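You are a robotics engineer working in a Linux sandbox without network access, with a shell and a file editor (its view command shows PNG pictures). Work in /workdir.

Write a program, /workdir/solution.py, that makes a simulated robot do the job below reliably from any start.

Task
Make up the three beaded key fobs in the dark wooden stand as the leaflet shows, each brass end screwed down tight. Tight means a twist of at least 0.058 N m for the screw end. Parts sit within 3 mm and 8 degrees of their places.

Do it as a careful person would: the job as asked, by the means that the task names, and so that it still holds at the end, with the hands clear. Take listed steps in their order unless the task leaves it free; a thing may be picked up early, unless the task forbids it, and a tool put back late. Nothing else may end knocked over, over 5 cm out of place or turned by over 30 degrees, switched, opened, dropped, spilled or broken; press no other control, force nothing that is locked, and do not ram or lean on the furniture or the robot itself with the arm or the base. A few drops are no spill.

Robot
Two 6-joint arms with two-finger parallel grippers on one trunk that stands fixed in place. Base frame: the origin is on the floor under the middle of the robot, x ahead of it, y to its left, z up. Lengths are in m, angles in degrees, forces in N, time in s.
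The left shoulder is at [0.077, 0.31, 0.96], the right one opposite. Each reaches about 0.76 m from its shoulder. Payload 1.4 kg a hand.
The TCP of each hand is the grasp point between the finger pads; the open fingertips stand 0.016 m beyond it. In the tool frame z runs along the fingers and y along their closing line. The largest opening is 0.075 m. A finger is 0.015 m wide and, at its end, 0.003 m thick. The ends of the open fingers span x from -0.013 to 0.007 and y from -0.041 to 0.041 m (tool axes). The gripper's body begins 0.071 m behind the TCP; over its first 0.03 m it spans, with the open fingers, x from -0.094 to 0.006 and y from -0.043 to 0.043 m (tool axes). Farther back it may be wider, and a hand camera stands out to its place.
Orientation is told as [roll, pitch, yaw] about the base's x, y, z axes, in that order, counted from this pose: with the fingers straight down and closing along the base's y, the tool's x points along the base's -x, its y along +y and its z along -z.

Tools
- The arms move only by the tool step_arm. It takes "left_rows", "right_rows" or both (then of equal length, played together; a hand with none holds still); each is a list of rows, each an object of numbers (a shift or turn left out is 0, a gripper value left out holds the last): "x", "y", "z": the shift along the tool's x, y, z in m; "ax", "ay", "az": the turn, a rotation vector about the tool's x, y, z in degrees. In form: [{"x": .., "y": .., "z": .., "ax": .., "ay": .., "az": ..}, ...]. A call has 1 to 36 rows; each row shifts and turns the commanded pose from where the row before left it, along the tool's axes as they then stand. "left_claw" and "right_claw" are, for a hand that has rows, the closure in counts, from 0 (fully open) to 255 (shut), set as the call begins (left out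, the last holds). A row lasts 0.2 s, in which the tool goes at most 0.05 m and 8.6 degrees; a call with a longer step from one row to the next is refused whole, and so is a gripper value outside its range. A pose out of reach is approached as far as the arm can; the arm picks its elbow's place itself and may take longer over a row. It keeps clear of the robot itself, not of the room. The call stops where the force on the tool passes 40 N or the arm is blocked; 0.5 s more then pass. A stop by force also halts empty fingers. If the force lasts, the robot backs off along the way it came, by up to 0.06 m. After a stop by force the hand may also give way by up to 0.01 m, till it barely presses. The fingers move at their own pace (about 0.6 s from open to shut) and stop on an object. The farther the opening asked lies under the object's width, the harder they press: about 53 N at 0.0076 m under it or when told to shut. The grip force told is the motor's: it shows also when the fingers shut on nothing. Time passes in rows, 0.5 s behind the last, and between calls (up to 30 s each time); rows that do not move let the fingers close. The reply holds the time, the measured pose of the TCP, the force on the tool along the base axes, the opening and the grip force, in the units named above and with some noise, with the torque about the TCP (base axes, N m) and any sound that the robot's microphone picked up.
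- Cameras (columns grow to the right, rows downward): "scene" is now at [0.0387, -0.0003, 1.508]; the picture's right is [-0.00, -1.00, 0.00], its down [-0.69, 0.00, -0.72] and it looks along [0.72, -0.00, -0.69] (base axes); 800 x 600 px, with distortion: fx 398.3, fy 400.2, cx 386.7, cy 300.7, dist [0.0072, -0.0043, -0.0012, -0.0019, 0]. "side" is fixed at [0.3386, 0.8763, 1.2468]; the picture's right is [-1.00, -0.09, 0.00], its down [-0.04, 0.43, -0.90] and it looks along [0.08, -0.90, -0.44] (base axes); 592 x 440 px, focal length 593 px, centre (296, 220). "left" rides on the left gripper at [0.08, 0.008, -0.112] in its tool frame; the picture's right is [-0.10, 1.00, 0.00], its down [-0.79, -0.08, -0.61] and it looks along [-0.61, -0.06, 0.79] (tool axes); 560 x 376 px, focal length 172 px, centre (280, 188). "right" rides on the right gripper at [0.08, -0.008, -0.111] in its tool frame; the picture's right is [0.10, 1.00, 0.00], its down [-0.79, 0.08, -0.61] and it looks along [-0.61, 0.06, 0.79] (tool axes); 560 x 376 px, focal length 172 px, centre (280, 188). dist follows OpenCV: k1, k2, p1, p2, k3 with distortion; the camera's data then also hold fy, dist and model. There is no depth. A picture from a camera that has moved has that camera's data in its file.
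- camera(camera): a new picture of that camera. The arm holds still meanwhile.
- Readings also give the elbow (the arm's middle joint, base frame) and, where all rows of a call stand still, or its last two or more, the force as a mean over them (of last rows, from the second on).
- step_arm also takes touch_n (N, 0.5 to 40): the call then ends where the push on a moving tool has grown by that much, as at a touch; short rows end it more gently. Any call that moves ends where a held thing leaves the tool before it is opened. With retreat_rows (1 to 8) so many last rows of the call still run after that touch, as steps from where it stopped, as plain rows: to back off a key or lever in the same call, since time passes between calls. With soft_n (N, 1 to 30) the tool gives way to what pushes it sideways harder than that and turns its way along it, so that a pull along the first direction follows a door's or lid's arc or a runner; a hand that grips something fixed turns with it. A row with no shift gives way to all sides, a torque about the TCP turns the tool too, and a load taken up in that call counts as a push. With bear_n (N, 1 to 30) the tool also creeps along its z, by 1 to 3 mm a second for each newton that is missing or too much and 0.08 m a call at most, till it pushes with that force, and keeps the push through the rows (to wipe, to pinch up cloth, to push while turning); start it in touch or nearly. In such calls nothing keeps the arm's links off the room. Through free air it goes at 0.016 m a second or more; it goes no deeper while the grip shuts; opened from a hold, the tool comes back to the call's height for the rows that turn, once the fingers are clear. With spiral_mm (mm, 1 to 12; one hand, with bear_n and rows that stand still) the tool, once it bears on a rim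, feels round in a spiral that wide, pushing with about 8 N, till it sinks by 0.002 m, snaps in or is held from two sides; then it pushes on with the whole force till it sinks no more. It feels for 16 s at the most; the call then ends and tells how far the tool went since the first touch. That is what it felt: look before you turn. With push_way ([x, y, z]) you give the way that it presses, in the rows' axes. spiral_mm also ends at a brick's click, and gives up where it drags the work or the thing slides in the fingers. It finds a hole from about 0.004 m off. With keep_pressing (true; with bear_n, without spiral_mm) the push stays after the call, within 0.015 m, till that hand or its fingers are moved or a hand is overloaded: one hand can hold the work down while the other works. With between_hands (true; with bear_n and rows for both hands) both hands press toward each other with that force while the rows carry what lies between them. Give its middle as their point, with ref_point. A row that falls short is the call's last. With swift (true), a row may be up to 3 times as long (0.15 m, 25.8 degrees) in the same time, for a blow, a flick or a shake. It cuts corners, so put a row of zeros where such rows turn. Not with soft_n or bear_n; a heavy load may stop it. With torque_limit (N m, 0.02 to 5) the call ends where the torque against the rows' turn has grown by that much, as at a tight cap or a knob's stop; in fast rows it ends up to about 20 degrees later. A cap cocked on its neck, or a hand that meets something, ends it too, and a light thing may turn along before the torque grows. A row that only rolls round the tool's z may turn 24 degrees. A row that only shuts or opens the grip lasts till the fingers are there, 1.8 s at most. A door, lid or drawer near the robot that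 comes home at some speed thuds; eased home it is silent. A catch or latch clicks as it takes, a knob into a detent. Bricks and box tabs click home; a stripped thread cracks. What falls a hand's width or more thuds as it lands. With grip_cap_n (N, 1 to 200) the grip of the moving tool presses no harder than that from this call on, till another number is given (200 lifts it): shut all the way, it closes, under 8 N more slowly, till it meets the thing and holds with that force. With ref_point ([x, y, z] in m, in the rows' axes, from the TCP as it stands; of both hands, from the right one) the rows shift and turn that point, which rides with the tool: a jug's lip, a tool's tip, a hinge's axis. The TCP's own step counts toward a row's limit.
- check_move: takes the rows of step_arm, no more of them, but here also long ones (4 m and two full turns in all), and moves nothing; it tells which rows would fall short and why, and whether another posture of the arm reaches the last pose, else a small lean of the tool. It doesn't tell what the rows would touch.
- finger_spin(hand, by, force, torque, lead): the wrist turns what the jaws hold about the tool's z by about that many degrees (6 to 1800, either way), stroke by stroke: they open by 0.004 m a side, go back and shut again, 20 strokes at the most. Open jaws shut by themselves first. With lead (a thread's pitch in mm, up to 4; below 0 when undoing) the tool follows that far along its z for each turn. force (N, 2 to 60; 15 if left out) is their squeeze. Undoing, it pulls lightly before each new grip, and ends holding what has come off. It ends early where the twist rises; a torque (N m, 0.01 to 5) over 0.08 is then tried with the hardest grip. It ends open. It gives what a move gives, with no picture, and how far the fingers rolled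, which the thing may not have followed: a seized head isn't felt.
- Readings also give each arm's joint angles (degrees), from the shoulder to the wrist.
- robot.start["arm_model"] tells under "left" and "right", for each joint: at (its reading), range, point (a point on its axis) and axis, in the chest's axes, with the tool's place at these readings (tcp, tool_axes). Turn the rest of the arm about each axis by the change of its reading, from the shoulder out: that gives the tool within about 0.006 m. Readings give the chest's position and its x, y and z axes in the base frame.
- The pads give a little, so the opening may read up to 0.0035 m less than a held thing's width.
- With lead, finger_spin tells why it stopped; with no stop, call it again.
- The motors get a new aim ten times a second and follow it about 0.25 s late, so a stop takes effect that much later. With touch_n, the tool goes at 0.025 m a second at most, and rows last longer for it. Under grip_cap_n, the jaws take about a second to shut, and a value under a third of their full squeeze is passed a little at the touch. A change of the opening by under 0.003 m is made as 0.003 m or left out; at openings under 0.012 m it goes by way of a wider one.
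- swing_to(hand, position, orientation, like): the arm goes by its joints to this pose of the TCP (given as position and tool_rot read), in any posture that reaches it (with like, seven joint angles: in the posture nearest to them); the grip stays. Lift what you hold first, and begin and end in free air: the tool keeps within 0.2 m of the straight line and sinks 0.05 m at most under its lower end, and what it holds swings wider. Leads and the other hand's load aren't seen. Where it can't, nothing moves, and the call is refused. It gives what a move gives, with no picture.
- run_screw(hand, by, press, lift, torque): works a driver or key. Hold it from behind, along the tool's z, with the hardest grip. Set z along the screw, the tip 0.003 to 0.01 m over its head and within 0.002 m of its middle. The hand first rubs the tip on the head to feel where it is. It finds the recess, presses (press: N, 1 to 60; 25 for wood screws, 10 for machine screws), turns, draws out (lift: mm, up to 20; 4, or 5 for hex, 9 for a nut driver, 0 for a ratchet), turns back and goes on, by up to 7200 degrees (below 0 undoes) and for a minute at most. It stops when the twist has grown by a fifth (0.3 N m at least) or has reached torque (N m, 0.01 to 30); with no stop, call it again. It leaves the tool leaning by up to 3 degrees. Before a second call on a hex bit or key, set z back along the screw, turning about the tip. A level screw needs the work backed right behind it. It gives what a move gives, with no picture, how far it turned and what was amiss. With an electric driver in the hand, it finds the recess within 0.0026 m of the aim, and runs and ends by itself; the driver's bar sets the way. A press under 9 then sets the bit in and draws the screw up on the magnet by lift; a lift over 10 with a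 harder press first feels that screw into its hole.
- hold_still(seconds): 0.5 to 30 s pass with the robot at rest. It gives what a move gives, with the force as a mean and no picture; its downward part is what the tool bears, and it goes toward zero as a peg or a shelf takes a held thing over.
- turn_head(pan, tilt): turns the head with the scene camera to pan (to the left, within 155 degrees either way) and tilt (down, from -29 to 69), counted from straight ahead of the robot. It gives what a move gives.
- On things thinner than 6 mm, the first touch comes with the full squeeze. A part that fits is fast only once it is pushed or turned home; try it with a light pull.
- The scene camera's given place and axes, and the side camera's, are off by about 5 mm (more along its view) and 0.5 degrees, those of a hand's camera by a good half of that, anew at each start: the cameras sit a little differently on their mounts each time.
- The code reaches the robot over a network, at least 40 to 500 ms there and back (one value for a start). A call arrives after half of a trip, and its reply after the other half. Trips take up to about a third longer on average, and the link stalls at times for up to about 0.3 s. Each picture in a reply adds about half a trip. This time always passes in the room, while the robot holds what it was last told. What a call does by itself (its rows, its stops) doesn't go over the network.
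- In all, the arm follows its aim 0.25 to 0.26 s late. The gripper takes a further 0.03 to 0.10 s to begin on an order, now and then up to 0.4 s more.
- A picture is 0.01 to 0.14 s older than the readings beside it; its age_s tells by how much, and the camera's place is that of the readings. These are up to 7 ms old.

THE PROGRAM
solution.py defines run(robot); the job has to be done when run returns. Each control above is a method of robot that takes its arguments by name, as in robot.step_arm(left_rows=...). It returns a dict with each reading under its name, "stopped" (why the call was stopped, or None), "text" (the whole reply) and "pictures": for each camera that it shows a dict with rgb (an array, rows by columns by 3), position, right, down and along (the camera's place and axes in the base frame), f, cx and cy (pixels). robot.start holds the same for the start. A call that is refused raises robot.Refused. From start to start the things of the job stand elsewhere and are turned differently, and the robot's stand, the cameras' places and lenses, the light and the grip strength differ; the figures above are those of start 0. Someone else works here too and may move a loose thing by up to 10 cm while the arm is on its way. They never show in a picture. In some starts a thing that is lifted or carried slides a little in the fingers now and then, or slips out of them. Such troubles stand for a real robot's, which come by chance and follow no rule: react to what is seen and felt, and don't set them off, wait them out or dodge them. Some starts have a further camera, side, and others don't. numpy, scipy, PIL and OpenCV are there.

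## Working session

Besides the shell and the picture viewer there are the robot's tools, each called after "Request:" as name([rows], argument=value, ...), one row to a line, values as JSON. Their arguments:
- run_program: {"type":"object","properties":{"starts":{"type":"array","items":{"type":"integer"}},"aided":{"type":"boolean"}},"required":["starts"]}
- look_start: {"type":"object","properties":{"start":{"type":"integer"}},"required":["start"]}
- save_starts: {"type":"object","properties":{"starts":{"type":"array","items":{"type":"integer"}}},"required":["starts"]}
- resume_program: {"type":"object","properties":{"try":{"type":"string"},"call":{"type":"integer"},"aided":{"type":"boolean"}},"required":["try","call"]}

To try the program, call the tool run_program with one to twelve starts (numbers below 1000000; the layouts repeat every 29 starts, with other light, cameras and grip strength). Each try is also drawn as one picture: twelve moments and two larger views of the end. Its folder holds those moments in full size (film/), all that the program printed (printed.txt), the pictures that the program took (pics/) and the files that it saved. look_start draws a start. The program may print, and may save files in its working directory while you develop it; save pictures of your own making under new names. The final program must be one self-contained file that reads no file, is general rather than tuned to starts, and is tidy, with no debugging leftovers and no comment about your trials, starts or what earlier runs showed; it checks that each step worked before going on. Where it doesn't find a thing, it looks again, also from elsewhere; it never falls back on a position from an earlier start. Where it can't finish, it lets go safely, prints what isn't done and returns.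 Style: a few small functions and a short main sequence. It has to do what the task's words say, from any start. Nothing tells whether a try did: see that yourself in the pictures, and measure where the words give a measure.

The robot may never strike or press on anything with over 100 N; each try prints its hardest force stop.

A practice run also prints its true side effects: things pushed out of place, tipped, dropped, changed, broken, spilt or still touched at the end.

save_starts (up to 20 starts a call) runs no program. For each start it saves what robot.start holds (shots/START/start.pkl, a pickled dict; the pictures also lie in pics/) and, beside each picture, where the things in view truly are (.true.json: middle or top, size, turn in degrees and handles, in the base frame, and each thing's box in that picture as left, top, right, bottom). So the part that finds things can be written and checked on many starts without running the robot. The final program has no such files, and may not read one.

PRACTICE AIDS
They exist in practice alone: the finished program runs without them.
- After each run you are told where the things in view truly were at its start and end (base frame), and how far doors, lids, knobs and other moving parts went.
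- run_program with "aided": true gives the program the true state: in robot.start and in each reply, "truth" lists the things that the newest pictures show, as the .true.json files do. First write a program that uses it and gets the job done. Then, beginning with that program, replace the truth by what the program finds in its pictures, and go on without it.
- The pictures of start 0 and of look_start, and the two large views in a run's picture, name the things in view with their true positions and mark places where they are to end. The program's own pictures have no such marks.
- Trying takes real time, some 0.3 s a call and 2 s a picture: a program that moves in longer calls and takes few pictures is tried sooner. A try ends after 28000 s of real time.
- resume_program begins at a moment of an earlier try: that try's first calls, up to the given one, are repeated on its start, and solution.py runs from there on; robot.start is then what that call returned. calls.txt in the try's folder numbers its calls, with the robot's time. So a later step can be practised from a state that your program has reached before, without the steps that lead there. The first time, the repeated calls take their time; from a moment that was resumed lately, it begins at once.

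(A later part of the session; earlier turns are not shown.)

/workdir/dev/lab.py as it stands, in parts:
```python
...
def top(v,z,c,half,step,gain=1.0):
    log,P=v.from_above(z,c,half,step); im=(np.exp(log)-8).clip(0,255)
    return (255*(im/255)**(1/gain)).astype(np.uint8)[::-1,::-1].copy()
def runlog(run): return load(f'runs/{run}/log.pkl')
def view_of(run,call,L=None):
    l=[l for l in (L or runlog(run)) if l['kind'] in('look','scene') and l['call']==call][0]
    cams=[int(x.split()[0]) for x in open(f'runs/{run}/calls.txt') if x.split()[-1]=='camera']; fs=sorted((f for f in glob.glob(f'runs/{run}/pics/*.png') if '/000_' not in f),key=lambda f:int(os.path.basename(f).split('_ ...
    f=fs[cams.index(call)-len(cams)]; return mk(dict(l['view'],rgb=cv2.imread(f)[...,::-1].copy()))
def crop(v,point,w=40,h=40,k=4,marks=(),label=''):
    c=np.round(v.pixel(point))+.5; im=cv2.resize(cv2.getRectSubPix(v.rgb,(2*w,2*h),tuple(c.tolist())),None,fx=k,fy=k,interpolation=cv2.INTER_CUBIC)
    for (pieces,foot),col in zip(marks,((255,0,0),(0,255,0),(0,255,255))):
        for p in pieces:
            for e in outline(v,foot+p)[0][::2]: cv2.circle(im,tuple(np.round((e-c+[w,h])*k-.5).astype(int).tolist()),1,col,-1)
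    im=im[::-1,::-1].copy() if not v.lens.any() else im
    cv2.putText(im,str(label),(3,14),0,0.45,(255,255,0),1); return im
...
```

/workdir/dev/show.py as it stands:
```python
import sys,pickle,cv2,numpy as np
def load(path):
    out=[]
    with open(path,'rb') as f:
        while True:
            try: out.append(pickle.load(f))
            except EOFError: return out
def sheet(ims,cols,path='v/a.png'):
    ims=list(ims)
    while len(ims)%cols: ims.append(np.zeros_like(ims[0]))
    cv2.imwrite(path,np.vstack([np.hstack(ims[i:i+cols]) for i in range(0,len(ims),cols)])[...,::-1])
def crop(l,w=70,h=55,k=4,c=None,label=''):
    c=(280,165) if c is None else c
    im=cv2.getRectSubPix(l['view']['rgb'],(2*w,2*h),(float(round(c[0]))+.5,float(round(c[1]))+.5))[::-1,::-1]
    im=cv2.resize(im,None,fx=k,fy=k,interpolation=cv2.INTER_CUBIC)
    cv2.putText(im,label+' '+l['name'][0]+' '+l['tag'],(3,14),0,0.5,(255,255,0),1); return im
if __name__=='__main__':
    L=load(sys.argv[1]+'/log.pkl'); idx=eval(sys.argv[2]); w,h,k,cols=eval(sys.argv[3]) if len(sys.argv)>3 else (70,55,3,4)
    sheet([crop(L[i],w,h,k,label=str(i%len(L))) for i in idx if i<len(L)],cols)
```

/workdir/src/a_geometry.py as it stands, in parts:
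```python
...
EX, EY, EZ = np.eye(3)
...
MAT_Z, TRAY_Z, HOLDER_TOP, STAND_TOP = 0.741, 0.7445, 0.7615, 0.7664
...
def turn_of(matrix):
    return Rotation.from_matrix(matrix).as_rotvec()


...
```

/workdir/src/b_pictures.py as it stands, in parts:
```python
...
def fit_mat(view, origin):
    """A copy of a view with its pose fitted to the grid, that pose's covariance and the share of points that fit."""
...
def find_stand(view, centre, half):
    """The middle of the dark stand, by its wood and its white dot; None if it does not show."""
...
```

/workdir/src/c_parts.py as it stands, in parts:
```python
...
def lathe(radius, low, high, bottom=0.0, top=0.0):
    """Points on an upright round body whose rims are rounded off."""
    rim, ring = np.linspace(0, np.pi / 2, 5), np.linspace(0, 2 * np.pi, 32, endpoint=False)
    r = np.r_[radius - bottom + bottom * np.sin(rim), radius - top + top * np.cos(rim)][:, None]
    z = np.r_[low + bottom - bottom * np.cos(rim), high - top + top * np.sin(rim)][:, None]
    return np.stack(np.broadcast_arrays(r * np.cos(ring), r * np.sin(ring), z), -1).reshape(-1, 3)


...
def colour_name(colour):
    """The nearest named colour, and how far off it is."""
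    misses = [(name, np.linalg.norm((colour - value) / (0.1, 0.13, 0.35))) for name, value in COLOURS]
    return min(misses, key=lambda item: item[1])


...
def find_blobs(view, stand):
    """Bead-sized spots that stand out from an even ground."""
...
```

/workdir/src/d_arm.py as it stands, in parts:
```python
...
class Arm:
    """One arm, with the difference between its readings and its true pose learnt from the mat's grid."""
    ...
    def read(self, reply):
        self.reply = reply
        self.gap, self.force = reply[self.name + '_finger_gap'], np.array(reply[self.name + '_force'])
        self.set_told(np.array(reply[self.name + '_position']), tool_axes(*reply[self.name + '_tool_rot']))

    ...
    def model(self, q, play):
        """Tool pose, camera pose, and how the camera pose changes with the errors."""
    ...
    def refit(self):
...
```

```bash
cd /workdir; grep -vE "trace|^call" runs/021_start7/notes.txt | sed -n '/brass end 1/,/brass end 2/p' | cut -c1-170 | head -60
```

```text
===== brass end 1 t 749.6 47.9
survey #662 holder (array([ 438.25, -111.25]), 0.0) yellow purple
plan right cost 1.3 [ 424.25 -183.25  761.5 ] headings 18 24 tilt 31 hold 0.005 
  sight #665 end score 0.77 [0.4 1.2 0. ] 
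  sight #667 end score 0.77 [0.4 1.3 0. ] 
held [ 6.67 -0.   18.7 ] aside -0.3732 gap 0.015
first stroke 69 -21 31.0
  in hand #678 end score 0.81 [0.  0.2 0.5] 
  in hand #680 end score 0.81 [0.  0.2 0.4] 
set on [ 2.94  1.8  -4.55] [ -5.93  -4.34 -11.39]
turned [ 3.13 -3.   -5.54]
  pull #698 disc score 0.75 [6.1 0.  5.6] truth black [ 2.4  1.9 -6. ] tilt 2
===== tightening brass end 1 t 800.6 47.9
strokes right (42, np.int64(66), np.int64(-48))
stroke [-1.3   0.13 -0.41] [-0.37  0.63 -1.42] gap 0.015 by 113.9702 [0.07, 0.03, 0.05]
stroke [ 0.57 -0.3   0.81] [-0.52 -0.3  -0.87] gap 0.015 by 113.6987 [-0.05, 0.08, 0.03]
stroke [ 0.09 -0.48  0.5 ] [ 0.87 -1.03 -0.57] gap 0.015 by 113.3937 [-0.05, 0.02, 0.02]
stroke [ 0.15 -1.2  -0.76] [-0.14 -0.72 -0.98] gap 0.015 by 113.9896 [0.05, 0.1, 0.09]
stroke [0.65 0.84 0.79] [-0.45 -1.74  0.28] gap 0.015 by 113.7297 [0.02, 0.02, 0.04]
stroke [ 0.7  -0.74  0.11] [-2.01 -1.25 -2.42] gap 0.015 by 113.8858 [0.03, 0.01, 0.03]
stroke [0.31 0.57 1.15] [ 0.2  -0.73 -0.69] gap 0.015 by 113.4628 [0.02, 0.09, 0.11]
stroke [ 0.35 -0.1  -0.71] [-0.2  -0.99 -2.19] gap 0.015 by 113.6774 [0.02, -0.02, 0.05]
stroke [-0.69  0.93  0.68] [-0.36 -1.11 -0.6 ] gap 0.015 by 113.6721 [0.02, -0.02, 0.03]
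stroke [ 0.04  0.33 -0.31] [-1.68  0.48 -1.09] gap 0.015 by 113.8254 [0.05, -0.02, 0.01]
stroke [-0.12  1.02  0.52] [-1.48  0.75 -1.25] gap 0.015 by 113.9204 [0.1, 0.06, 0.06]
stroke [ 0.23 -0.77  0.28] [-0.86  0.05 -2.16] gap 0.015 by 113.6927 [0.0, -0.02, 0.08]
stroke [-0.17  1.19  0.14] [-0.69 -0.33 -0.23] gap 0.015 by 113.7264 [-0.01, 0.06, 0.1]
stroke [0.87 0.5  1.18] [-0.03 -1.39 -1.15] gap 0.015 by 113.6459 [0.01, -0.02, 0.05]
stroke [ 0.29 -0.24  0.83] [-0.7  -0.55 -1.45] gap 0.0148 by 113.9858 [0.0, -0.01, 0.04]
stroke [-0.3   0.46  0.37] [-0.19 -1.22 -0.91] gap 0.015 by 113.868 [0.05, -0.01, 0.06]
stroke [ 0.06 -1.03 -0.03] [-1.02  0.46 -2.11] gap 0.015 by 113.8545 [0.02, -0.01, 0.04]
stroke [ 0.8  -0.57  1.15] [-1.34  0.16 -0.39] gap 0.015 by 113.6303 [-0.03, 0.08, 0.07]
stroke [-0.95 -0.77 -0.32] [ 0.31 -1.43 -1.67] gap 0.015 by 114.194 [0.03, -0.03, 0.1]
STOPPED stopped in row 16 (right hand): the torque grew by the amount asked; the commanded pose is now the measured one
stroke [ 1.16  0.2  -0.2 ] [-2.23 -1.76 -4.03] gap 0.015 by 54.2897 [-0.02, 0.04, -0.03]
STOPPED stopped in row 9 (right hand): the torque grew by the amount asked; the commanded pose is now the measured one
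stroke [-0.7   0.93  0.93] [1.37 0.87 1.83] gap 0.015 by 16.8827 [0.04, -0.06, 0.04]
total 2232.9957 2
stroke [ 0.18  0.42 -0.47] [-2.5  -0.63 -0.51] gap 0.015 by 29.7881 [0.02, -0.09, 0.12]
  confirm #780 end score 0.78 [ 0.   0.4 -2.1] 
===== brass end 2 t 1135.7 47.9
```

View /workdir/runs/021_start7/film.png

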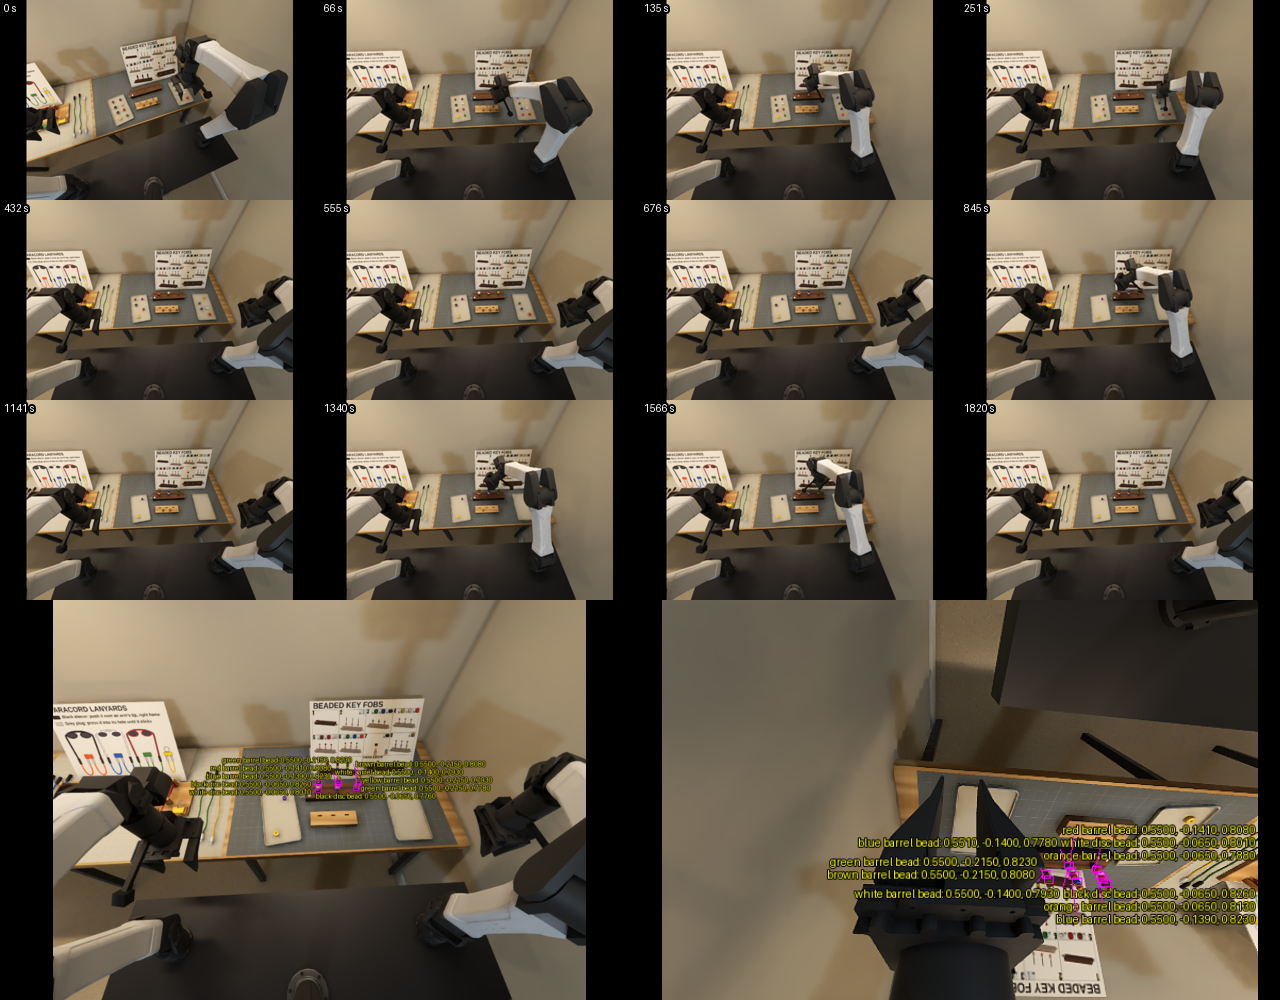

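```bash
cd /workdir; f(){ grep -vE "trace|^call" runs/021_start$1/notes.txt | sed -n "/$2/,\$p" | cut -c1-150; }; echo "--0"; f 0 '===== brass end 1' | grep -vE "^stroke .*by (1[0-9][0-9]|9[0-9]|8[0-9])|sight|survey|in hand" | head -60; echo "--5"; f 5 '===== brass end 1' | head -22
```

```text
--0
===== brass end 1 t 894.0 980.5
plan left cost 0.8 [459.67 -61.29 761.5 ] headings -42 -24 tilt 34 hold 0.005 
held [ 7.36 -0.   17.4 ] aside -0.5988 gap 0.0154
first stroke 15 -60 34.0
set on [ 1.78 -0.3  -4.59] [ -5.12   1.69 -11.68]
turned [-1.17 -2.45 -4.78]
  pull #839 disc score 0.75 [6.1 0.  5.8] truth black [ 1.5 -0.2 -6. ] tilt 1
===== tightening brass end 1 t 894.0 1041.7
strokes left (54, np.int64(42), np.int64(-66))
STOPPED stopped in row 16 (left hand): the torque grew by the amount asked; the commanded pose is now the measured one
stroke [ 0.06  1.13 -0.92] [ 1.39 -0.24  0.66] gap 0.015 by 36.7923 [-0.05, -0.04, -0.03]
STOPPED stopped in row 8 (left hand): the torque grew by the amount asked; the commanded pose is now the measured one
stroke [ 0.37 -0.21  0.04] [ 0.44 -0.33  0.41] gap 0.015 by 3.5765 [-0.02, -0.06, 0.0]
total 2202.4865 2
stroke [-0.64 -0.62 -0.28] [-0.91 -1.17  1.21] gap 0.015 by 29.3422 [-0.05, -0.04, 0.13]
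  confirm #931 end score 0.85 [ 0.  -0.4 -1.1] 
===== brass end 2 t 894.0 1424.7
plan right cost 1.7 [454.01 -11.95 761.5 ] headings 36 30 tilt 40 hold 0.005 
held [ 6.92 -0.   19.15] aside -0.6567 gap 0.0152
first stroke 66 -6 40.0
  NOFIT #950 right share 0.77 odds 46 [-0.03 -0.34 -0.07 -5.12 -1.64 -0.38]
  NOFIT #952 right share 0.75 odds 52 [-0.19 -0.54 -0.17 -5.07 -1.76  1.37]
set on [ 0.52  0.77 -1.47] [ -4.2   -2.7  -13.07]
turned [ 0.09 -0.79 -4.31]
  pull #965 barrel score 0.81 [ 8.3  0.  10. ] truth red [4.4 2.5 3. ] tilt 3
===== tightening brass end 2 t 1475.0 1429.1
strokes right (54, np.int64(66), np.int64(-27))
STOPPED stopped in row 20 (right hand): the torque grew by the amount asked; the commanded pose is now the measured one
stroke [ 0.85 -0.01 -0.4 ] [-1.35 -0.46  1.2 ] gap 0.015 by 79.4417 [-0.04, 0.03, -0.03]
STOPPED stopped in row 7 (right hand): the torque grew by the amount asked; the commanded pose is now the measured one
stroke [-1.26 -0.66  0.55] [ 0.65 -0.88  0.28] gap 0.0148 by 3.1491 [0.01, 0.03, -0.11]
total 2225.0608 2
stroke [ 0.02 -0.08  1.2 ] [-0.21  0.63  1.49] gap 0.0148 by 29.1229 [-0.03, 0.04, 0.26]
  confirm #1084 end score 0.79 [ 0.   0.  -0.4] 
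===== brass end 3 t 1860.7 1429.1
plan right cost 1.3 [448.65  37.73 761.5 ] headings 42 24 tilt 34 hold 0.005 
held [ 8.43 -0.   17.86] aside -0.3495 gap 0.0152
first stroke 69 -21 34.0
  NOFIT #1103 right share 0.72 odds 88 [ 0.04 -0.54 -0.04 -7.29 -1.92 -0.99]
  NOFIT #1105 right share 0.73 odds 57 [ 0.01 -0.37 -0.08 -5.47 -1.44 -1.21]
set on [ 2.15  1.59 -1.17] [ -5.15  -2.61 -11.04]
turned [-0.2   0.28 -5.29]
  pull #1119 barrel score 0.69 [6.6 0.  6.4] truth brown [3.5 2.  5. ] tilt 3
===== tightening brass end 3 t 1911.3 1429.1
strokes right (50, np.int64(66), np.int64(-42))
TROUBLE tightening brass end 3 the brass end is not between the fingers
===== tightening brass end 3 t 1933.9 1935.2
strokes right (50, np.int64(66), np.int64(-42))
TROUBLE tightening brass end 3 a place is out of reach
===== tightening brass end 3 t 1936.5 1937.8
strokes right (50, np.int64(66), np.int64(-42))
TROUBLE tightening brass end 3 a place is out of reach
===== tightening brass end 3 t 1939.1 1940.4
strokes right (50, np.int64(66), np.int64(-42))
TROUBLE tightening brass end 3 a place is out of reach
===== tightening brass end 3 t 1941.7 1943.0
strokes right (50, np.int64(66), np.int64(-42))
TROUBLE tightening brass end 3 a place is out of reach
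Traceback (most recent call last):
  File "solution.py", line 1173, in run
--5
===== brass end 1 t 765.6 800.3
survey #686 holder (array([420.91, -48.72]), -4.6) yellow purple
plan left cost 0.7 [ 401.22 -119.38  761.5 ] headings -54 -24 tilt 31 hold 0.005 
  sight #689 end score 0.76 [1.2 0.8 0. ] 
  sight #691 end score 0.74 [1.4 0.8 0. ] 
held [ 3.78  0.   16.41] aside 0.5491 gap 0.0151
first stroke 21 -69 31.0
  in hand #703 end score 0.79 [ 0.   0.4 -1. ] 
  in hand #705 end score 0.76 [ 0.   0.3 -1.4] 
set on [ 2.31 -0.32 -3.76] [ -3.91   2.52 -11.13]
turned [ 1.08 -5.43 -3.01]
  pull #722 disc score 0.66 [7.2 0.  6.2] truth black [ 0.3  2.8 -6. ] tilt 3
===== tightening brass end 1 t 765.6 854.7
strokes left (42, np.int64(54), np.int64(-66))
stroke [ 0.   -0.16  1.1 ] [-0.6  -1.14  3.65] gap 0.0 by 119.7043 [-0.03, -0.01, 0.05]
TROUBLE tightening brass end 1 the brass end is not between the fingers
===== tightening brass end 1 t 876.1 877.5
strokes left (42, np.int64(54), np.int64(-66))
stroke [1.42 1.02 1.6 ] [-0.56  0.85 -0.35] gap 0.0149 by 119.4978 [0.1, -0.01, 0.14]
stroke [ 0.22  0.22 -0.4 ] [-0.3   0.88  0.53] gap 0.0149 by 119.4968 [0.0, 0.02, 0.03]
stroke [0.13 0.08 0.77] [-0.31  1.11  0.54] gap 0.0149 by 119.6332 [0.04, -0.08, 0.05]
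stroke [ 0.16 -0.33  0.18] [-0.15  0.85  0.09] gap 0.0149 by 119.8698 [0.06, -0.04, 0.07]
```

```bash
cd /workdir; f(){ grep -vE "trace|^call" runs/021_start$1/notes.txt | sed -n "/$2/,\$p" | cut -c1-190; }; echo "--2"; f 2 '===== bead 2 of fob 1' | head -12; echo "--1"; f 1 '===== bead 1 of fob 1' | head -18; echo "--5"; f 5 '===== bead 1 of fob 3' | head -18;  echo "--13"; f 13 '===== bead 4 of fob 1' | head -3
```

```text
--2
===== bead 2 of fob 1 t 346.2 260.8
survey #282 holder (array([440.73, -21.17]), 1.8) orange green orange yellow white blue red black white yellow purple brown
plan right cost 0.5 [ 451.  -314.5  744.5] headings -0 30 tilt 40 hold 0.0035 
  sight #285 barrel score 0.86 [ 0.2 -3.4  0. ] truth orange [0.6 0.  0.1] tilt 0
  sight #287 barrel score 0.51 [ 0.2 -3.3  0. ] truth orange [-18.4 -24.    0.1] tilt 0
colour orange barrel [ 1.02 -0.5  -0.7 ] ('orange', np.float64(2.538061632814589)) 0.8090748
TROUBLE bead 2 of fob 1 the fingers did not close on the barrel
===== bead 2 of fob 1 t 370.3 371.7
survey #299 holder (array([440.71, -21.15]), 1.8) green yellow white blue red black white yellow purple brown
TROUBLE bead 2 of fob 1 no orange barrel bead is to be seen
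===== bead 2 of fob 1 t 379.9 381.1
survey #303 holder (array([440.76, -21.13]), 1.8) green yellow white blue red black white yellow purple brown
--1
===== bead 1 of fob 1 t 247.8 52.0
survey #232 holder (array([ 513.07, -182.2 ]), 27.4) orange green orange yellow blue white red black green white black blue yellow purple brown
plan left cost 0.1 [560.5 140.  744.5] headings -24 -36 tilt 31 hold 0.0025 ('via', array([466. ,  -5. , 741.5]))
  sight #235 disc score 0.69 [-10.2 -19.3   0. ] truth red [ 1.8 10.7  0.1] tilt 0
  sight #237 disc score 0.66 [-10.3 -19.2   0. ] truth red [ 1.6 -0.6  0.1] tilt 0
colour black disc [ 1.01 -0.08 -0.65] ('red', np.float64(2.2673991125927104)) 1.3466891
TROUBLE bead 1 of fob 1 that bead is no disc
===== bead 1 of fob 1 t 265.1 266.4
survey #243 holder (array([ 513.6 , -182.32]), 27.3) orange green orange yellow blue white red black green white black blue yellow purple brown
plan left cost 0.0 [607.  131.  744.5] headings -18 -36 tilt 34 hold 0.0025 ('via', array([466. ,  -5. , 741.5]))
  sight #246 disc score 0.39 [-12.9 -18.    0. ] truth white [0.5 4.6 0.1] tilt 0
TROUBLE bead 1 of fob 1 no disc is where it was seen
===== bead 1 of fob 1 t 281.6 282.8
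survey #252 holder (array([ 513.26, -181.72]), 27.4) orange green orange yellow blue white red black green white black blue yellow purple brown
plan left cost 0.0 [607.  131.  744.5] headings -18 -36 tilt 34 hold 0.0025 ('via', array([486. ,  -5. , 741.5]))
  sight #255 disc score 0.39 [-12.4 -17.8   0. ] truth white [1.  4.8 0.1] tilt 0
TROUBLE bead 1 of fob 1 no disc is where it was seen
===== bead 1 of fob 1 t 297.9 299.4
--5
===== bead 1 of fob 3 t 309.5 272.6
survey #285 holder (array([420.9 , -48.84]), -4.6) orange orange blue white yellow green green red yellow black white brown purple
plan right cost 0.0 [ 480.  -246.5  744.5] headings 6 24 tilt 31 hold 0.0035 
  sight #288 barrel score 0.89 [2.6 3.9 0. ] truth green [0.6 0.  0.1] tilt 0
  sight #290 barrel score 0.52 [2.7 4.1 0. ] truth green [-46.2   3.2   0.1] tilt 0
colour green barrel [-0.19 -0.53 -1.06] ('green', np.float64(1.7615642539597047)) 0.8034598
TROUBLE bead 1 of fob 3 the fingers did not close on the barrel
===== bead 1 of fob 3 t 332.9 334.1
survey #302 holder (array([420.82, -48.84]), -4.5) orange orange blue white yellow green red green yellow black white brown purple
plan left cost 0.7 [477.  238.  744.5] headings -18 -30 tilt 40 hold 0.0035 
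  sight #305 barrel score 0.86 [1.2 0.5 0. ] truth green [0.3 0.1 0.1] tilt 0
  sight #307 barrel score 0.88 [1.2 0.5 0. ] truth green [0.3 0.1 0.1] tilt 0
colour green barrel [-0.34 -0.59 -0.76] ('green', np.float64(1.61543942692385)) 0.7478456
held [ 7.14  0.   16.55] aside 0.7199 gap 0.0155
  in hand #319 barrel score 0.79 [ 0.   0.6 -0. ] truth green [-0.9 -0.2 -0.2] tilt 0
  in hand #321 barrel score 0.67 [ 0.   0.4 -0.4] truth green [-0.7 -0.5  0.1] tilt 0
  rod #321 bar score 0.67 [-2.4  0.   0. ] truth bead [ 0.3 -0.2 90. ] tilt 0
release [ 0.67 -0.23  7.32] 0.0155
--13
===== bead 4 of fob 1 t 707.2 797.1
survey #657 holder (array([464.65,  78.4 ]), 28.8) green yellow black purple blue
TROUBLE bead 4 of fob 1 no orange barrel bead is to be seen
```

```bash
cd /workdir; export OMP_NUM_THREADS=1; cat > /tmp/a.py <<'E'
exec(open('dev/lab.py').read())
ims=[]
for run,call,xy in (('021_start2',299,(0.465,-0.278)),('021_start13',657,(0.552,-0.299))):
    L=runlog(run); v=view_of(run,call,L); l=[l for l in L if l['kind']=='scene' and l['call']==call][0]
    for b in find_blobs(v,l['stand']):
        if np.linalg.norm(b.xy-xy)<0.035: print(run,b.xy,b.colour,b.ground,b.strength,colour_name(b.colour))
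    ims.append(cv2.resize(top(v,0.751,xy,(0.1,0.1),0.001),None,fx=2,fy=2))
run='021_start1'; L=runlog(run)
for l in L:
    if l['kind']=='look' and l['call']<40: print(l['name'],l['call'],l['fit'] and (round(l['fit'][0],2),round(l['fit'][1]),l['fit'][2].round(1)))
l=[l for l in L if l['kind']=='look' and l['name']=='left'][0]; st=[l for l in L if l['kind']=='scene'][0]['stand']; print(st)
v=view_of(run,l['call'],L); ims.append(cv2.resize(top(v,STAND_TOP,st,(0.2,0.2),0.001),(402,402)))
sheet(ims,3)
E
python3 /tmp/a.py
```

```text
021_start2 [ 0.4615 -0.2635] [ 0.7441 -0.3489 -0.2007] [ 0.1465 -0.1347  0.3278] 4.227245 ('orange', np.float64(0.8315425851228386))
021_start2 [ 0.469 -0.292] [ 0.7573 -0.3679 -0.1838] [ 0.1495 -0.124   0.3387] 4.652539 ('orange', np.float64(0.6735696644753635))
021_start13 [ 0.556 -0.298] [ 0.9923 -0.5206 -0.4902] [ 0.1521 -0.1519  0.3003] 8.8770075 ('orange', np.float64(2.142684315068263))
right 6 (np.float64(0.89), 1, array([-2. , -0.3,  1. , -4.3, -2. ,  0.6]))
right 8 (np.float64(0.89), 1, array([-0.1,  0. , -0. ,  0.9,  0. ,  0.5]))
right 10 (np.float64(0.85), 1, array([ 0.1,  0.2,  0. , -1.7,  0.1,  0.1]))
right 12 (np.float64(0.79), 2, array([-0.1,  0.1,  0.1, -0.4,  0.3, -0.4]))
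right 14 (np.float64(0.84), 3, array([-0.2, -0.2,  0.1,  0.1, -1.3, -0.3]))
right 16 (np.float64(0.8), 1, array([-0.2,  0.1, -0. ,  0.2,  0.2, -0.1]))
right 18 (np.float64(0.87), 2, array([ 0.2,  0. ,  0.1,  0.8, -0.8,  0. ]))
right 20 (np.float64(0.89), 1, array([ 0. , -0.1,  0.1, -0.2,  0.2,  0. ]))
left 23 None
left 25 (np.float64(0.83), 2, array([ 0.4,  2.4,  1.2,  0.4, 22.5,  0.7]))
left 27 (np.float64(0.86), 2, array([-0.2,  0.5, -0.1, -0.6, -1.8,  0.3]))
left 29 (np.float64(0.85), 3, array([ 0.3,  0.1, -0.2, -0.1, -0. , -0.4]))
left 31 (np.float64(0.87), 1, array([ 0.3, -0.1, -0. , -1.8,  0.9, -0.4]))
left 33 (np.float64(0.86), 1, array([0.1, 0.1, 0. , 0.5, 0.6, 0.3]))
left 35 (np.float64(0.75), 1, array([ 0.1, -0.1,  0.1, -0.4, -0.2,  0.2]))
left 37 (np.float64(0.86), 1, array([-0.1, -0.1, -0. ,  0.2,  0.5,  0.1]))
[ 0.646 -0.145]
```

View /workdir/v/a.png

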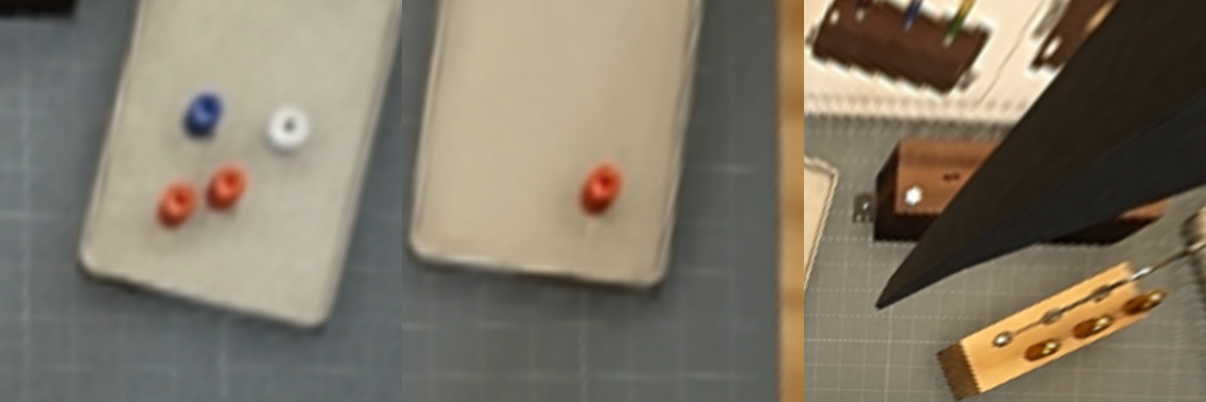

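```bash
cd /workdir; export OMP_NUM_THREADS=1; cat > /tmp/a.py <<'E'
exec(open('dev/lab.py').read())
for run in sorted(glob.glob('runs/02[01]_*')):
    run=run[5:]; L=runlog(run); st=[l for l in L if l['kind']=='scene'][0]['stand']; c0=[l for l in L if l['kind']=='scene'][0]['call']
    out=run[2:]
    for name in ('right','left'):
        V=[view_of(run,l['call'],L) for l in L if l['kind']=='look' and l['name']==name and l['call']<c0 and l['fit']]
        S=[find_stand(v,st,(0.05,0.05)) for v in V]
        bad=sum(s is not None and np.abs(s-np.median([s for s in S if s is not None],0)).max()>0.005 for s in S)
        class M:
            def from_above(self,*a):
                R=[v.from_above(*a) for v in V]; return np.median([r[0] for r in R],0),R[0][1]
        m=find_stand(M(),st,(0.05,0.05))
        out+=' | %s none %d bad %d/%d med %s comp %s'%(name[0],sum(s is None for s in S),bad,len(S),((np.median([s for s in S if s is not None],0)-st)*1000).round(),None if m is None else ((m-st)*1000).round())
    F=np.array([np.r_[l['fit'][0],l['fit'][1],l['fit'][2]] for l in L if l['kind']=='look' and l['call']>c0])
    print(out,'| miss',np.percentile(np.linalg.norm(F[:,5:],axis=1),[50,90,100]).round(1),'share min %.2f'%F[:,0].min())
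L=runlog('021_start0')
for l in L:
    if l['kind']=='look' and l['call']>40 and np.linalg.norm(l['fit'][2][3:])>3: print(l['name'],l['call'],np.degrees(l['q']).round(),l['fit'][2].round(1),round(l['fit'][1]))
E
python3 /tmp/a.py
```

```text
0_start0 | r none 0 bad 0/7 med [1. 1.] comp [1. 1.] | l none 0 bad 0/8 med [0. 1.] comp [0. 0.] | miss [0.6 1.9 2.8] share min 0.68
0_start13 | r none 0 bad 0/8 med [0. 0.] comp [0. 0.] | l none 0 bad 0/8 med [-1.  0.] comp [-1.  0.] | miss [0.6 1.  5.1] share min 0.63
0_start2 | r none 0 bad 0/8 med [0. 0.] comp [0. 0.] | l none 0 bad 0/8 med [0. 0.] comp [0. 0.] | miss [0.6 1.1 1.8] share min 0.71
0_start3 | r none 0 bad 0/8 med [0. 1.] comp [0. 1.] | l none 0 bad 0/8 med [0. 1.] comp [0. 1.] | miss [0.5 0.9 1. ] share min 0.59
0_start5 | r none 0 bad 0/8 med [0. 0.] comp [0. 0.] | l none 0 bad 0/8 med [-1.  0.] comp [-1.  0.] | miss [0.6 1.1 1.3] share min 0.77
0_start7 | r none 1 bad 0/8 med [0. 0.] comp [0. 0.] | l none 1 bad 0/8 med [0. 0.] comp [0. 0.] | miss [0.4 0.8 1.7] share min 0.64
1_start0 | r none 0 bad 0/7 med [1. 1.] comp [1. 0.] | l none 0 bad 0/8 med [0. 1.] comp [0. 0.] | miss [0.7 1.7 7.6] share min 0.51
1_start1 | r none 1 bad 0/8 med [0. 0.] comp [0. 0.] | l none 0 bad 1/7 med [ 0. 25.] comp [ 0. 25.] | miss [0.4 0.8 0.9] share min 0.58
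1_start13 | r none 0 bad 0/8 med [0. 0.] comp [0. 0.] | l none 0 bad 0/8 med [-1.  0.] comp [-1.  0.] | miss [0.6 1.1 5.2] share min 0.31
1_start2 | r none 0 bad 0/8 med [0. 0.] comp [0. 0.] | l none 0 bad 0/8 med [0. 0.] comp [0. 0.] | miss [0.5 0.9 1.4] share min 0.71
1_start5 | r none 0 bad 0/8 med [1. 1.] comp [1. 1.] | l none 0 bad 0/8 med [0. 1.] comp [0. 1.] | miss [0.6 1.  1.9] share min 0.71
1_start7 | r none 1 bad 0/8 med [0. 0.] comp [0. 0.] | l none 1 bad 0/8 med [0. 0.] comp [0. 0.] | miss [0.5 0.9 1.8] share min 0.59
right 950 [ 26.  60.  39.  43.  65. -31.] [-0.  -0.3 -0.1 -5.1 -1.6 -0.4] 46
right 952 [ 26.  60.  42.  39.  65. -31.] [-0.2 -0.5 -0.2 -5.1 -1.8  1.4] 52
right 1103 [ 20.  60.  37.  54.  64. -42.] [ 0.  -0.5 -0.  -7.3 -1.9 -1. ] 88
right 1105 [ 20.  60.  41.  50.  65. -42.] [ 0.  -0.4 -0.1 -5.5 -1.4 -1.2] 57
```

```bash
cd /workdir; export OMP_NUM_THREADS=1; cat > /tmp/a.py <<'E'
exec(open('dev/lab.py').read())
A=[]
for run in sorted(glob.glob('runs/02[01]_*')):
    run=run[5:]; L=runlog(run); c0=[l for l in L if l['kind']=='scene'][0]['call']
    for l in L:
        if l['kind']=='look' and l['call']>c0:
            A.append(np.r_[np.degrees(l['q']),l['fit'][2]])
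            if np.linalg.norm(l['fit'][2][3:])>2.5 or np.degrees(l['q'][2])<46: print(run,l['name'],l['call'],np.degrees(l['q']).round(),l['fit'][2].round(1),round(l['fit'][1]),'%.2f'%l['fit'][0])
A=np.array(A)
for lo in range(35,140,15):
    m=(A[:,2]>=lo)&(A[:,2]<lo+15)
    if m.any(): print(lo,m.sum(),A[m,9:].mean(0).round(2),A[m,9:].std(0).round(2))
E
python3 /tmp/a.py; grep -n "" runs/021_start0/calls.txt | sed -n '947,951p' | cut -c1-200
```

```text
020_start0 right 125 [30. 50. 68. 14. 86. -2.] [-0.2 -0.4 -0.1 -2.6  0.7  0.6] 24 0.68
020_start13 right 104 [ 36.  39.  82.  12.  83. -10.] [-0.6 -0.5 -0.6 -3.7  2.8  2. ] 39 0.66
021_start0 right 411 [37. 59. 45. 23. 90.  2.] [ 0.1  0.   0.  -0.8 -1.4 -0.7] 6 0.65
021_start0 left 616 [33. 61. 43. 30. 88.  0.] [ 0.2 -0.1  0.  -0.1 -0.9 -0.4] 4 0.75
021_start0 left 631 [33. 61. 43. 29. 88.  0.] [-0.1 -0.1  0.1  0.8  0.  -0.7] 4 0.71
021_start0 left 645 [33. 61. 42. 30. 88.  1.] [-0.  -0.2  0.1  0.2 -0.6 -0.6] 2 0.69
021_start0 left 749 [34. 62. 42. 30. 88.  0.] [ 0.2 -0.2  0.1 -0.4 -0.7  0. ] 2 0.76
021_start0 left 767 [33. 62. 44. 28. 88.  1.] [ 0.1 -0.1  0.  -0.2 -1.  -0.6] 3 0.77
021_start0 left 821 [ 25.  60.  39.  54. 111.  37.] [ 0.  -0.1 -0.   0.7 -0.3 -0.1] 2 0.75
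021_start0 left 823 [ 25.  60.  42.  51. 111.  37.] [ 0.  -0.1 -0.   0.4 -0.3  0. ] 1 0.76
021_start0 left 839 [ 18.  62.  41.  52.  67. -35.] [-0.3 -0.3  0.1 -0.2  0.4 -0.4] 6 0.75
021_start0 right 950 [ 26.  60.  39.  43.  65. -31.] [-0.  -0.3 -0.1 -5.1 -1.6 -0.4] 46 0.77
021_start0 right 952 [ 26.  60.  42.  39.  65. -31.] [-0.2 -0.5 -0.2 -5.1 -1.8  1.4] 52 0.75
021_start0 right 965 [ 36.  62.  39.  42. 115.  36.] [ 0.2 -0.2  0.2 -1.8 -2.  -0.1] 22 0.74
021_start0 right 1103 [ 20.  60.  37.  54.  64. -42.] [ 0.  -0.5 -0.  -7.3 -1.9 -1. ] 88 0.72
021_start0 right 1105 [ 20.  60.  41.  50.  65. -42.] [ 0.  -0.4 -0.1 -5.5 -1.4 -1.2] 57 0.73
021_start0 right 1119 [ 29.  60.  42.  50. 115.  46.] [ 0.2 -0.1  0.2 -2.  -1.3  0.4] 15 0.76
021_start13 right 220 [ 36.  38.  83.  12.  82. -10.] [-0.7 -0.4 -0.7 -3.8  2.7  2.2] 42 0.66
021_start13 right 461 [36. 65. 36. 31. 91. -2.] [-0.1 -0.2 -0.1 -0.4  0.3 -0.1] 1 0.67
021_start13 right 463 [36. 65. 37. 29. 91. -2.] [-0.  -0.2 -0.1 -0.4  0.1 -0.2] 2 0.68
021_start13 right 475 [36. 66. 43. 23. 91. -2.] [-0.5 -0.2 -0.4 -1.3  1.2  1.1] 27 0.74
021_start13 right 568 [36. 68. 31. 34. 91. -2.] [-0.1 -0.2 -0.1 -0.8  0.6 -0.3] 2 0.68
021_start13 right 570 [36. 67. 36. 30. 91. -1.] [-0.2 -0.1 -0.2 -1.1  1.1  0.1] 5 0.69
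021_start13 right 583 [36. 66. 41. 26. 91. -2.] [-0.1 -0.2 -0.2 -0.4  1.1 -0.5] 5 0.70
021_start13 left 638 [34. 67. 32. 36. 90. -2.] [ 0.  -0.   0.  -0.6  0.9 -0.5] 3 0.83
021_start13 left 640 [34. 65. 39. 31. 90. -2.] [-0.  -0.1 -0.  -0.2  0.4 -0.3] 1 0.80
021_start13 left 653 [34. 66. 41. 29. 90. -2.] [-0.   0.  -0.1 -0.1  0.1 -0.2] 0 0.79
35 31 [-1.08 -0.56 -0.18] [1.91 0.86 0.7 ]
50 118 [-0.13 -0.04 -0.13] [0.36 0.46 0.55]
65 145 [-0.2  -0.01 -0.16] [0.48 0.43 0.49]
80 111 [0.   0.07 0.  ] [0.6  0.53 0.43]
95 110 [ 0.1  -0.01  0.03] [0.29 0.41 0.32]
110 89 [0.07 0.11 0.04] [0.26 0.38 0.33]
125 28 [-0.04  0.05  0.1 ] [0.23 0.56 0.3 ]
947:947 1448.5 s step_arm
948:948 1451.6 s step_arm
949:949 1452.9 s step_arm
950:950 1453.0 s camera
951:951 1454.3 s step_arm
```

```bash
cd /workdir; export OMP_NUM_THREADS=1; cat > /tmp/a.py <<'E'
exec(open('dev/lab.py').read())
run='021_start0'; L=runlog(run)
st=[l for l in L if l['kind']=='store' and l['what']=='brass end 2'][0]
arm=Arm.__new__(Arm); arm.__dict__.update(st['arms'][0]); print(len(arm.sights), np.degrees(arm.errors[12:18]),arm.errors[18:24],arm.errors[24:],arm.errors[3:9]*1000)
print('sd',np.degrees(np.sqrt(np.diag(arm.doubt))[12:18]))
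Q=np.degrees([s[0] for s in arm.sights]); print(Q.min(0),Q.max(0))
noise=np.diag(np.r_[[0.0012] * 3, [0.0004] * 3] ** 2)
for l in L:
    if l['kind']=='look' and l['name']=='right' and l['call']>st['call']:
        v=view_of(run,l['call'],L); fit=fit_mat(fit_mat(v,st['bench']['origin']),st['bench']['origin'])
        f=lambda: (lambda m: np.r_[np.degrees(turn_of(fit.rot@m[3].T)),(fit.at-m[2])*1000].round(1))(arm.model(l['q'],np.zeros(6)))
        a=f(); arm.sights.append((l['q'],np.zeros(6),fit.rot,fit.at,np.linalg.inv(fit.spread+noise))); arm.refit()
        print(l['call'],np.degrees(l['q']).round(),a,'->',f(),np.sqrt(np.diag(fit.spread))[3:].round(4)*1000)
print(np.degrees(arm.errors[12:18]),arm.errors[18:24])
E
python3 /tmp/a.py
```

```text
63 [-0.0266  0.8703  0.6009  5.1054 -0.325  -1.5367] [ 0.0001 -0.0007 -0.0078 -0.0049 -0.0092  0.0023] [ 0.0299  0.      0.      0.     -0.425  -0.5454] [22.1175  4.2247 -5.0672 -2.3749 -2.0562 -1.4009]
sd [0.954  0.121  0.1108 0.1633 0.0955 0.3294]
[ -6.8775   5.8791  45.1044 -45.1045  60.6052 -31.7975] [ 39.726   60.581  148.3583  49.0414 101.977   16.1664]
937 [ 38.  23. 110.   1.  91.   3.] [0.  0.  0.1 0.2 0.3 0.4] -> [0.  0.  0.1 0.2 0.3 0.4] [0.3 0.3 0.3]
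939 [ 38.  28. 114.  -7.  91.   3.] [-0.   0.1 -0.   0.9 -1.   0.4] -> [-0.   0.1 -0.   0.9 -1.   0.4] [0.2 0.2 0.2]
946 [ 38.  33. 116. -15.  92.   4.] [-0.1  0.1  0.1  0.1  0.4 -0.1] -> [-0.1  0.1  0.1  0.1  0.3 -0.1] [0.1 0.2 0.2]
950 [ 26.  60.  39.  43.  65. -31.] [-0.  -0.4  0.  -5.6 -0.8 -0.5] -> [ 0.  -0.4  0.  -5.4 -0.7 -0.5] [0.6 0.3 0.6]
952 [ 26.  60.  42.  39.  65. -31.] [-0.2 -0.6 -0.1 -5.2 -1.2  1.5] -> [-0.2 -0.6 -0.1 -5.  -1.2  1.5] [0.5 0.3 0.6]
965 [ 36.  62.  39.  42. 115.  36.] [ 0.2 -0.2  0.3 -2.2 -1.6 -0.1] -> [ 0.2 -0.2  0.3 -1.9 -1.5 -0.1] [0.3 0.3 0.3]
974 [ 34.  43.  83.  -4. 102.  11.] [-0.1  0.  -0.1  1.6 -0.6 -0.5] -> [-0.1  0.  -0.1  1.5 -0.6 -0.5] [0.6 0.6 0.5]
1084 [ 37.  44.  76.   5. 116.  22.] [ 0.  -0.   0.2  1.  -0.3 -0.6] -> [ 0.  -0.   0.1  0.9 -0.3 -0.5] [0.4 0.8 0.5]
1090 [42. 32. 93. 15. 90.  2.] [-0.  -0.1 -0.1  0.8 -0.2 -0.1] -> [-0.  -0.1 -0.1  0.7 -0.2 -0.1] [0.4 0.3 0.4]
1092 [43. 36. 98.  7. 90.  2.] [-0.   0.1 -0.   1.3 -0.9  0.3] -> [-0.   0.1 -0.   1.2 -0.9  0.3] [0.2 0.2 0.3]
1099 [ 43.  40. 100.   0.  90.   2.] [ 0.1 -0.1  0.3  0.5 -0.1 -0.5] -> [ 0.1 -0.1  0.3  0.5 -0.2 -0.5] [0.2 0.2 0.2]
1103 [ 20.  60.  37.  54.  64. -42.] [ 0.1 -0.6 -0.1 -7.3 -1.6 -1.3] -> [ 0.2 -0.6 -0.1 -7.  -1.5 -1.3] [0.6 0.4 0.5]
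1105 [ 20.  60.  41.  50.  65. -42.] [ 0.1 -0.4 -0.1 -5.  -1.2 -1.4] -> [ 0.1 -0.4 -0.2 -4.7 -1.1 -1.4] [0.5 0.4 0.4]
1119 [ 29.  60.  42.  50. 115.  46.] [ 0.2 -0.1  0.2 -2.  -0.9  0.5] -> [ 0.2 -0.1  0.2 -1.8 -0.7  0.4] [0.4 0.3 0.5]
1126 [ 27.  37.  91.  -2. 102.  12.] [ 0.1  0.  -0.1  0.9 -0.8 -0.2] -> [ 0.1  0.  -0.1  0.8 -0.8 -0.2] [0.3 0.3 0.4]
[-0.036   1.0992  0.3404  5.3821 -0.2165 -1.5957] [-0.0019 -0.0012 -0.0077 -0.0048 -0.0157  0.004 ]
```

```bash
cd /workdir; export OMP_NUM_THREADS=1; cat > /tmp/a.py <<'E'
exec(open('dev/lab.py').read())
run='021_start0'; L=runlog(run); ims=[]
st=[l for l in L if l['kind']=='store' and l['what']=='brass end 2'][0]; B=st['bench']
for call,fob in ((952,1),(1105,2)):
    v=view_of(run,call,L); fit=fit_mat(v,B['origin']); s=B['slots'][fob]
    P=[lathe(.0081,.004+.015*k,.004+.015*k+.0155,.0032,.0032) for k in (0,3)]+[lathe(.0018,.064,.072)]
    for w in (v,fit): ims.append(crop(w,s+0.05*EZ,w=45,h=55,k=3,marks=[(P,s)],label='%d %s'%(call,'model' if w is v else 'fit')))
sheet(ims,4)
E
python3 /tmp/a.py
```

```text
(no output)
```

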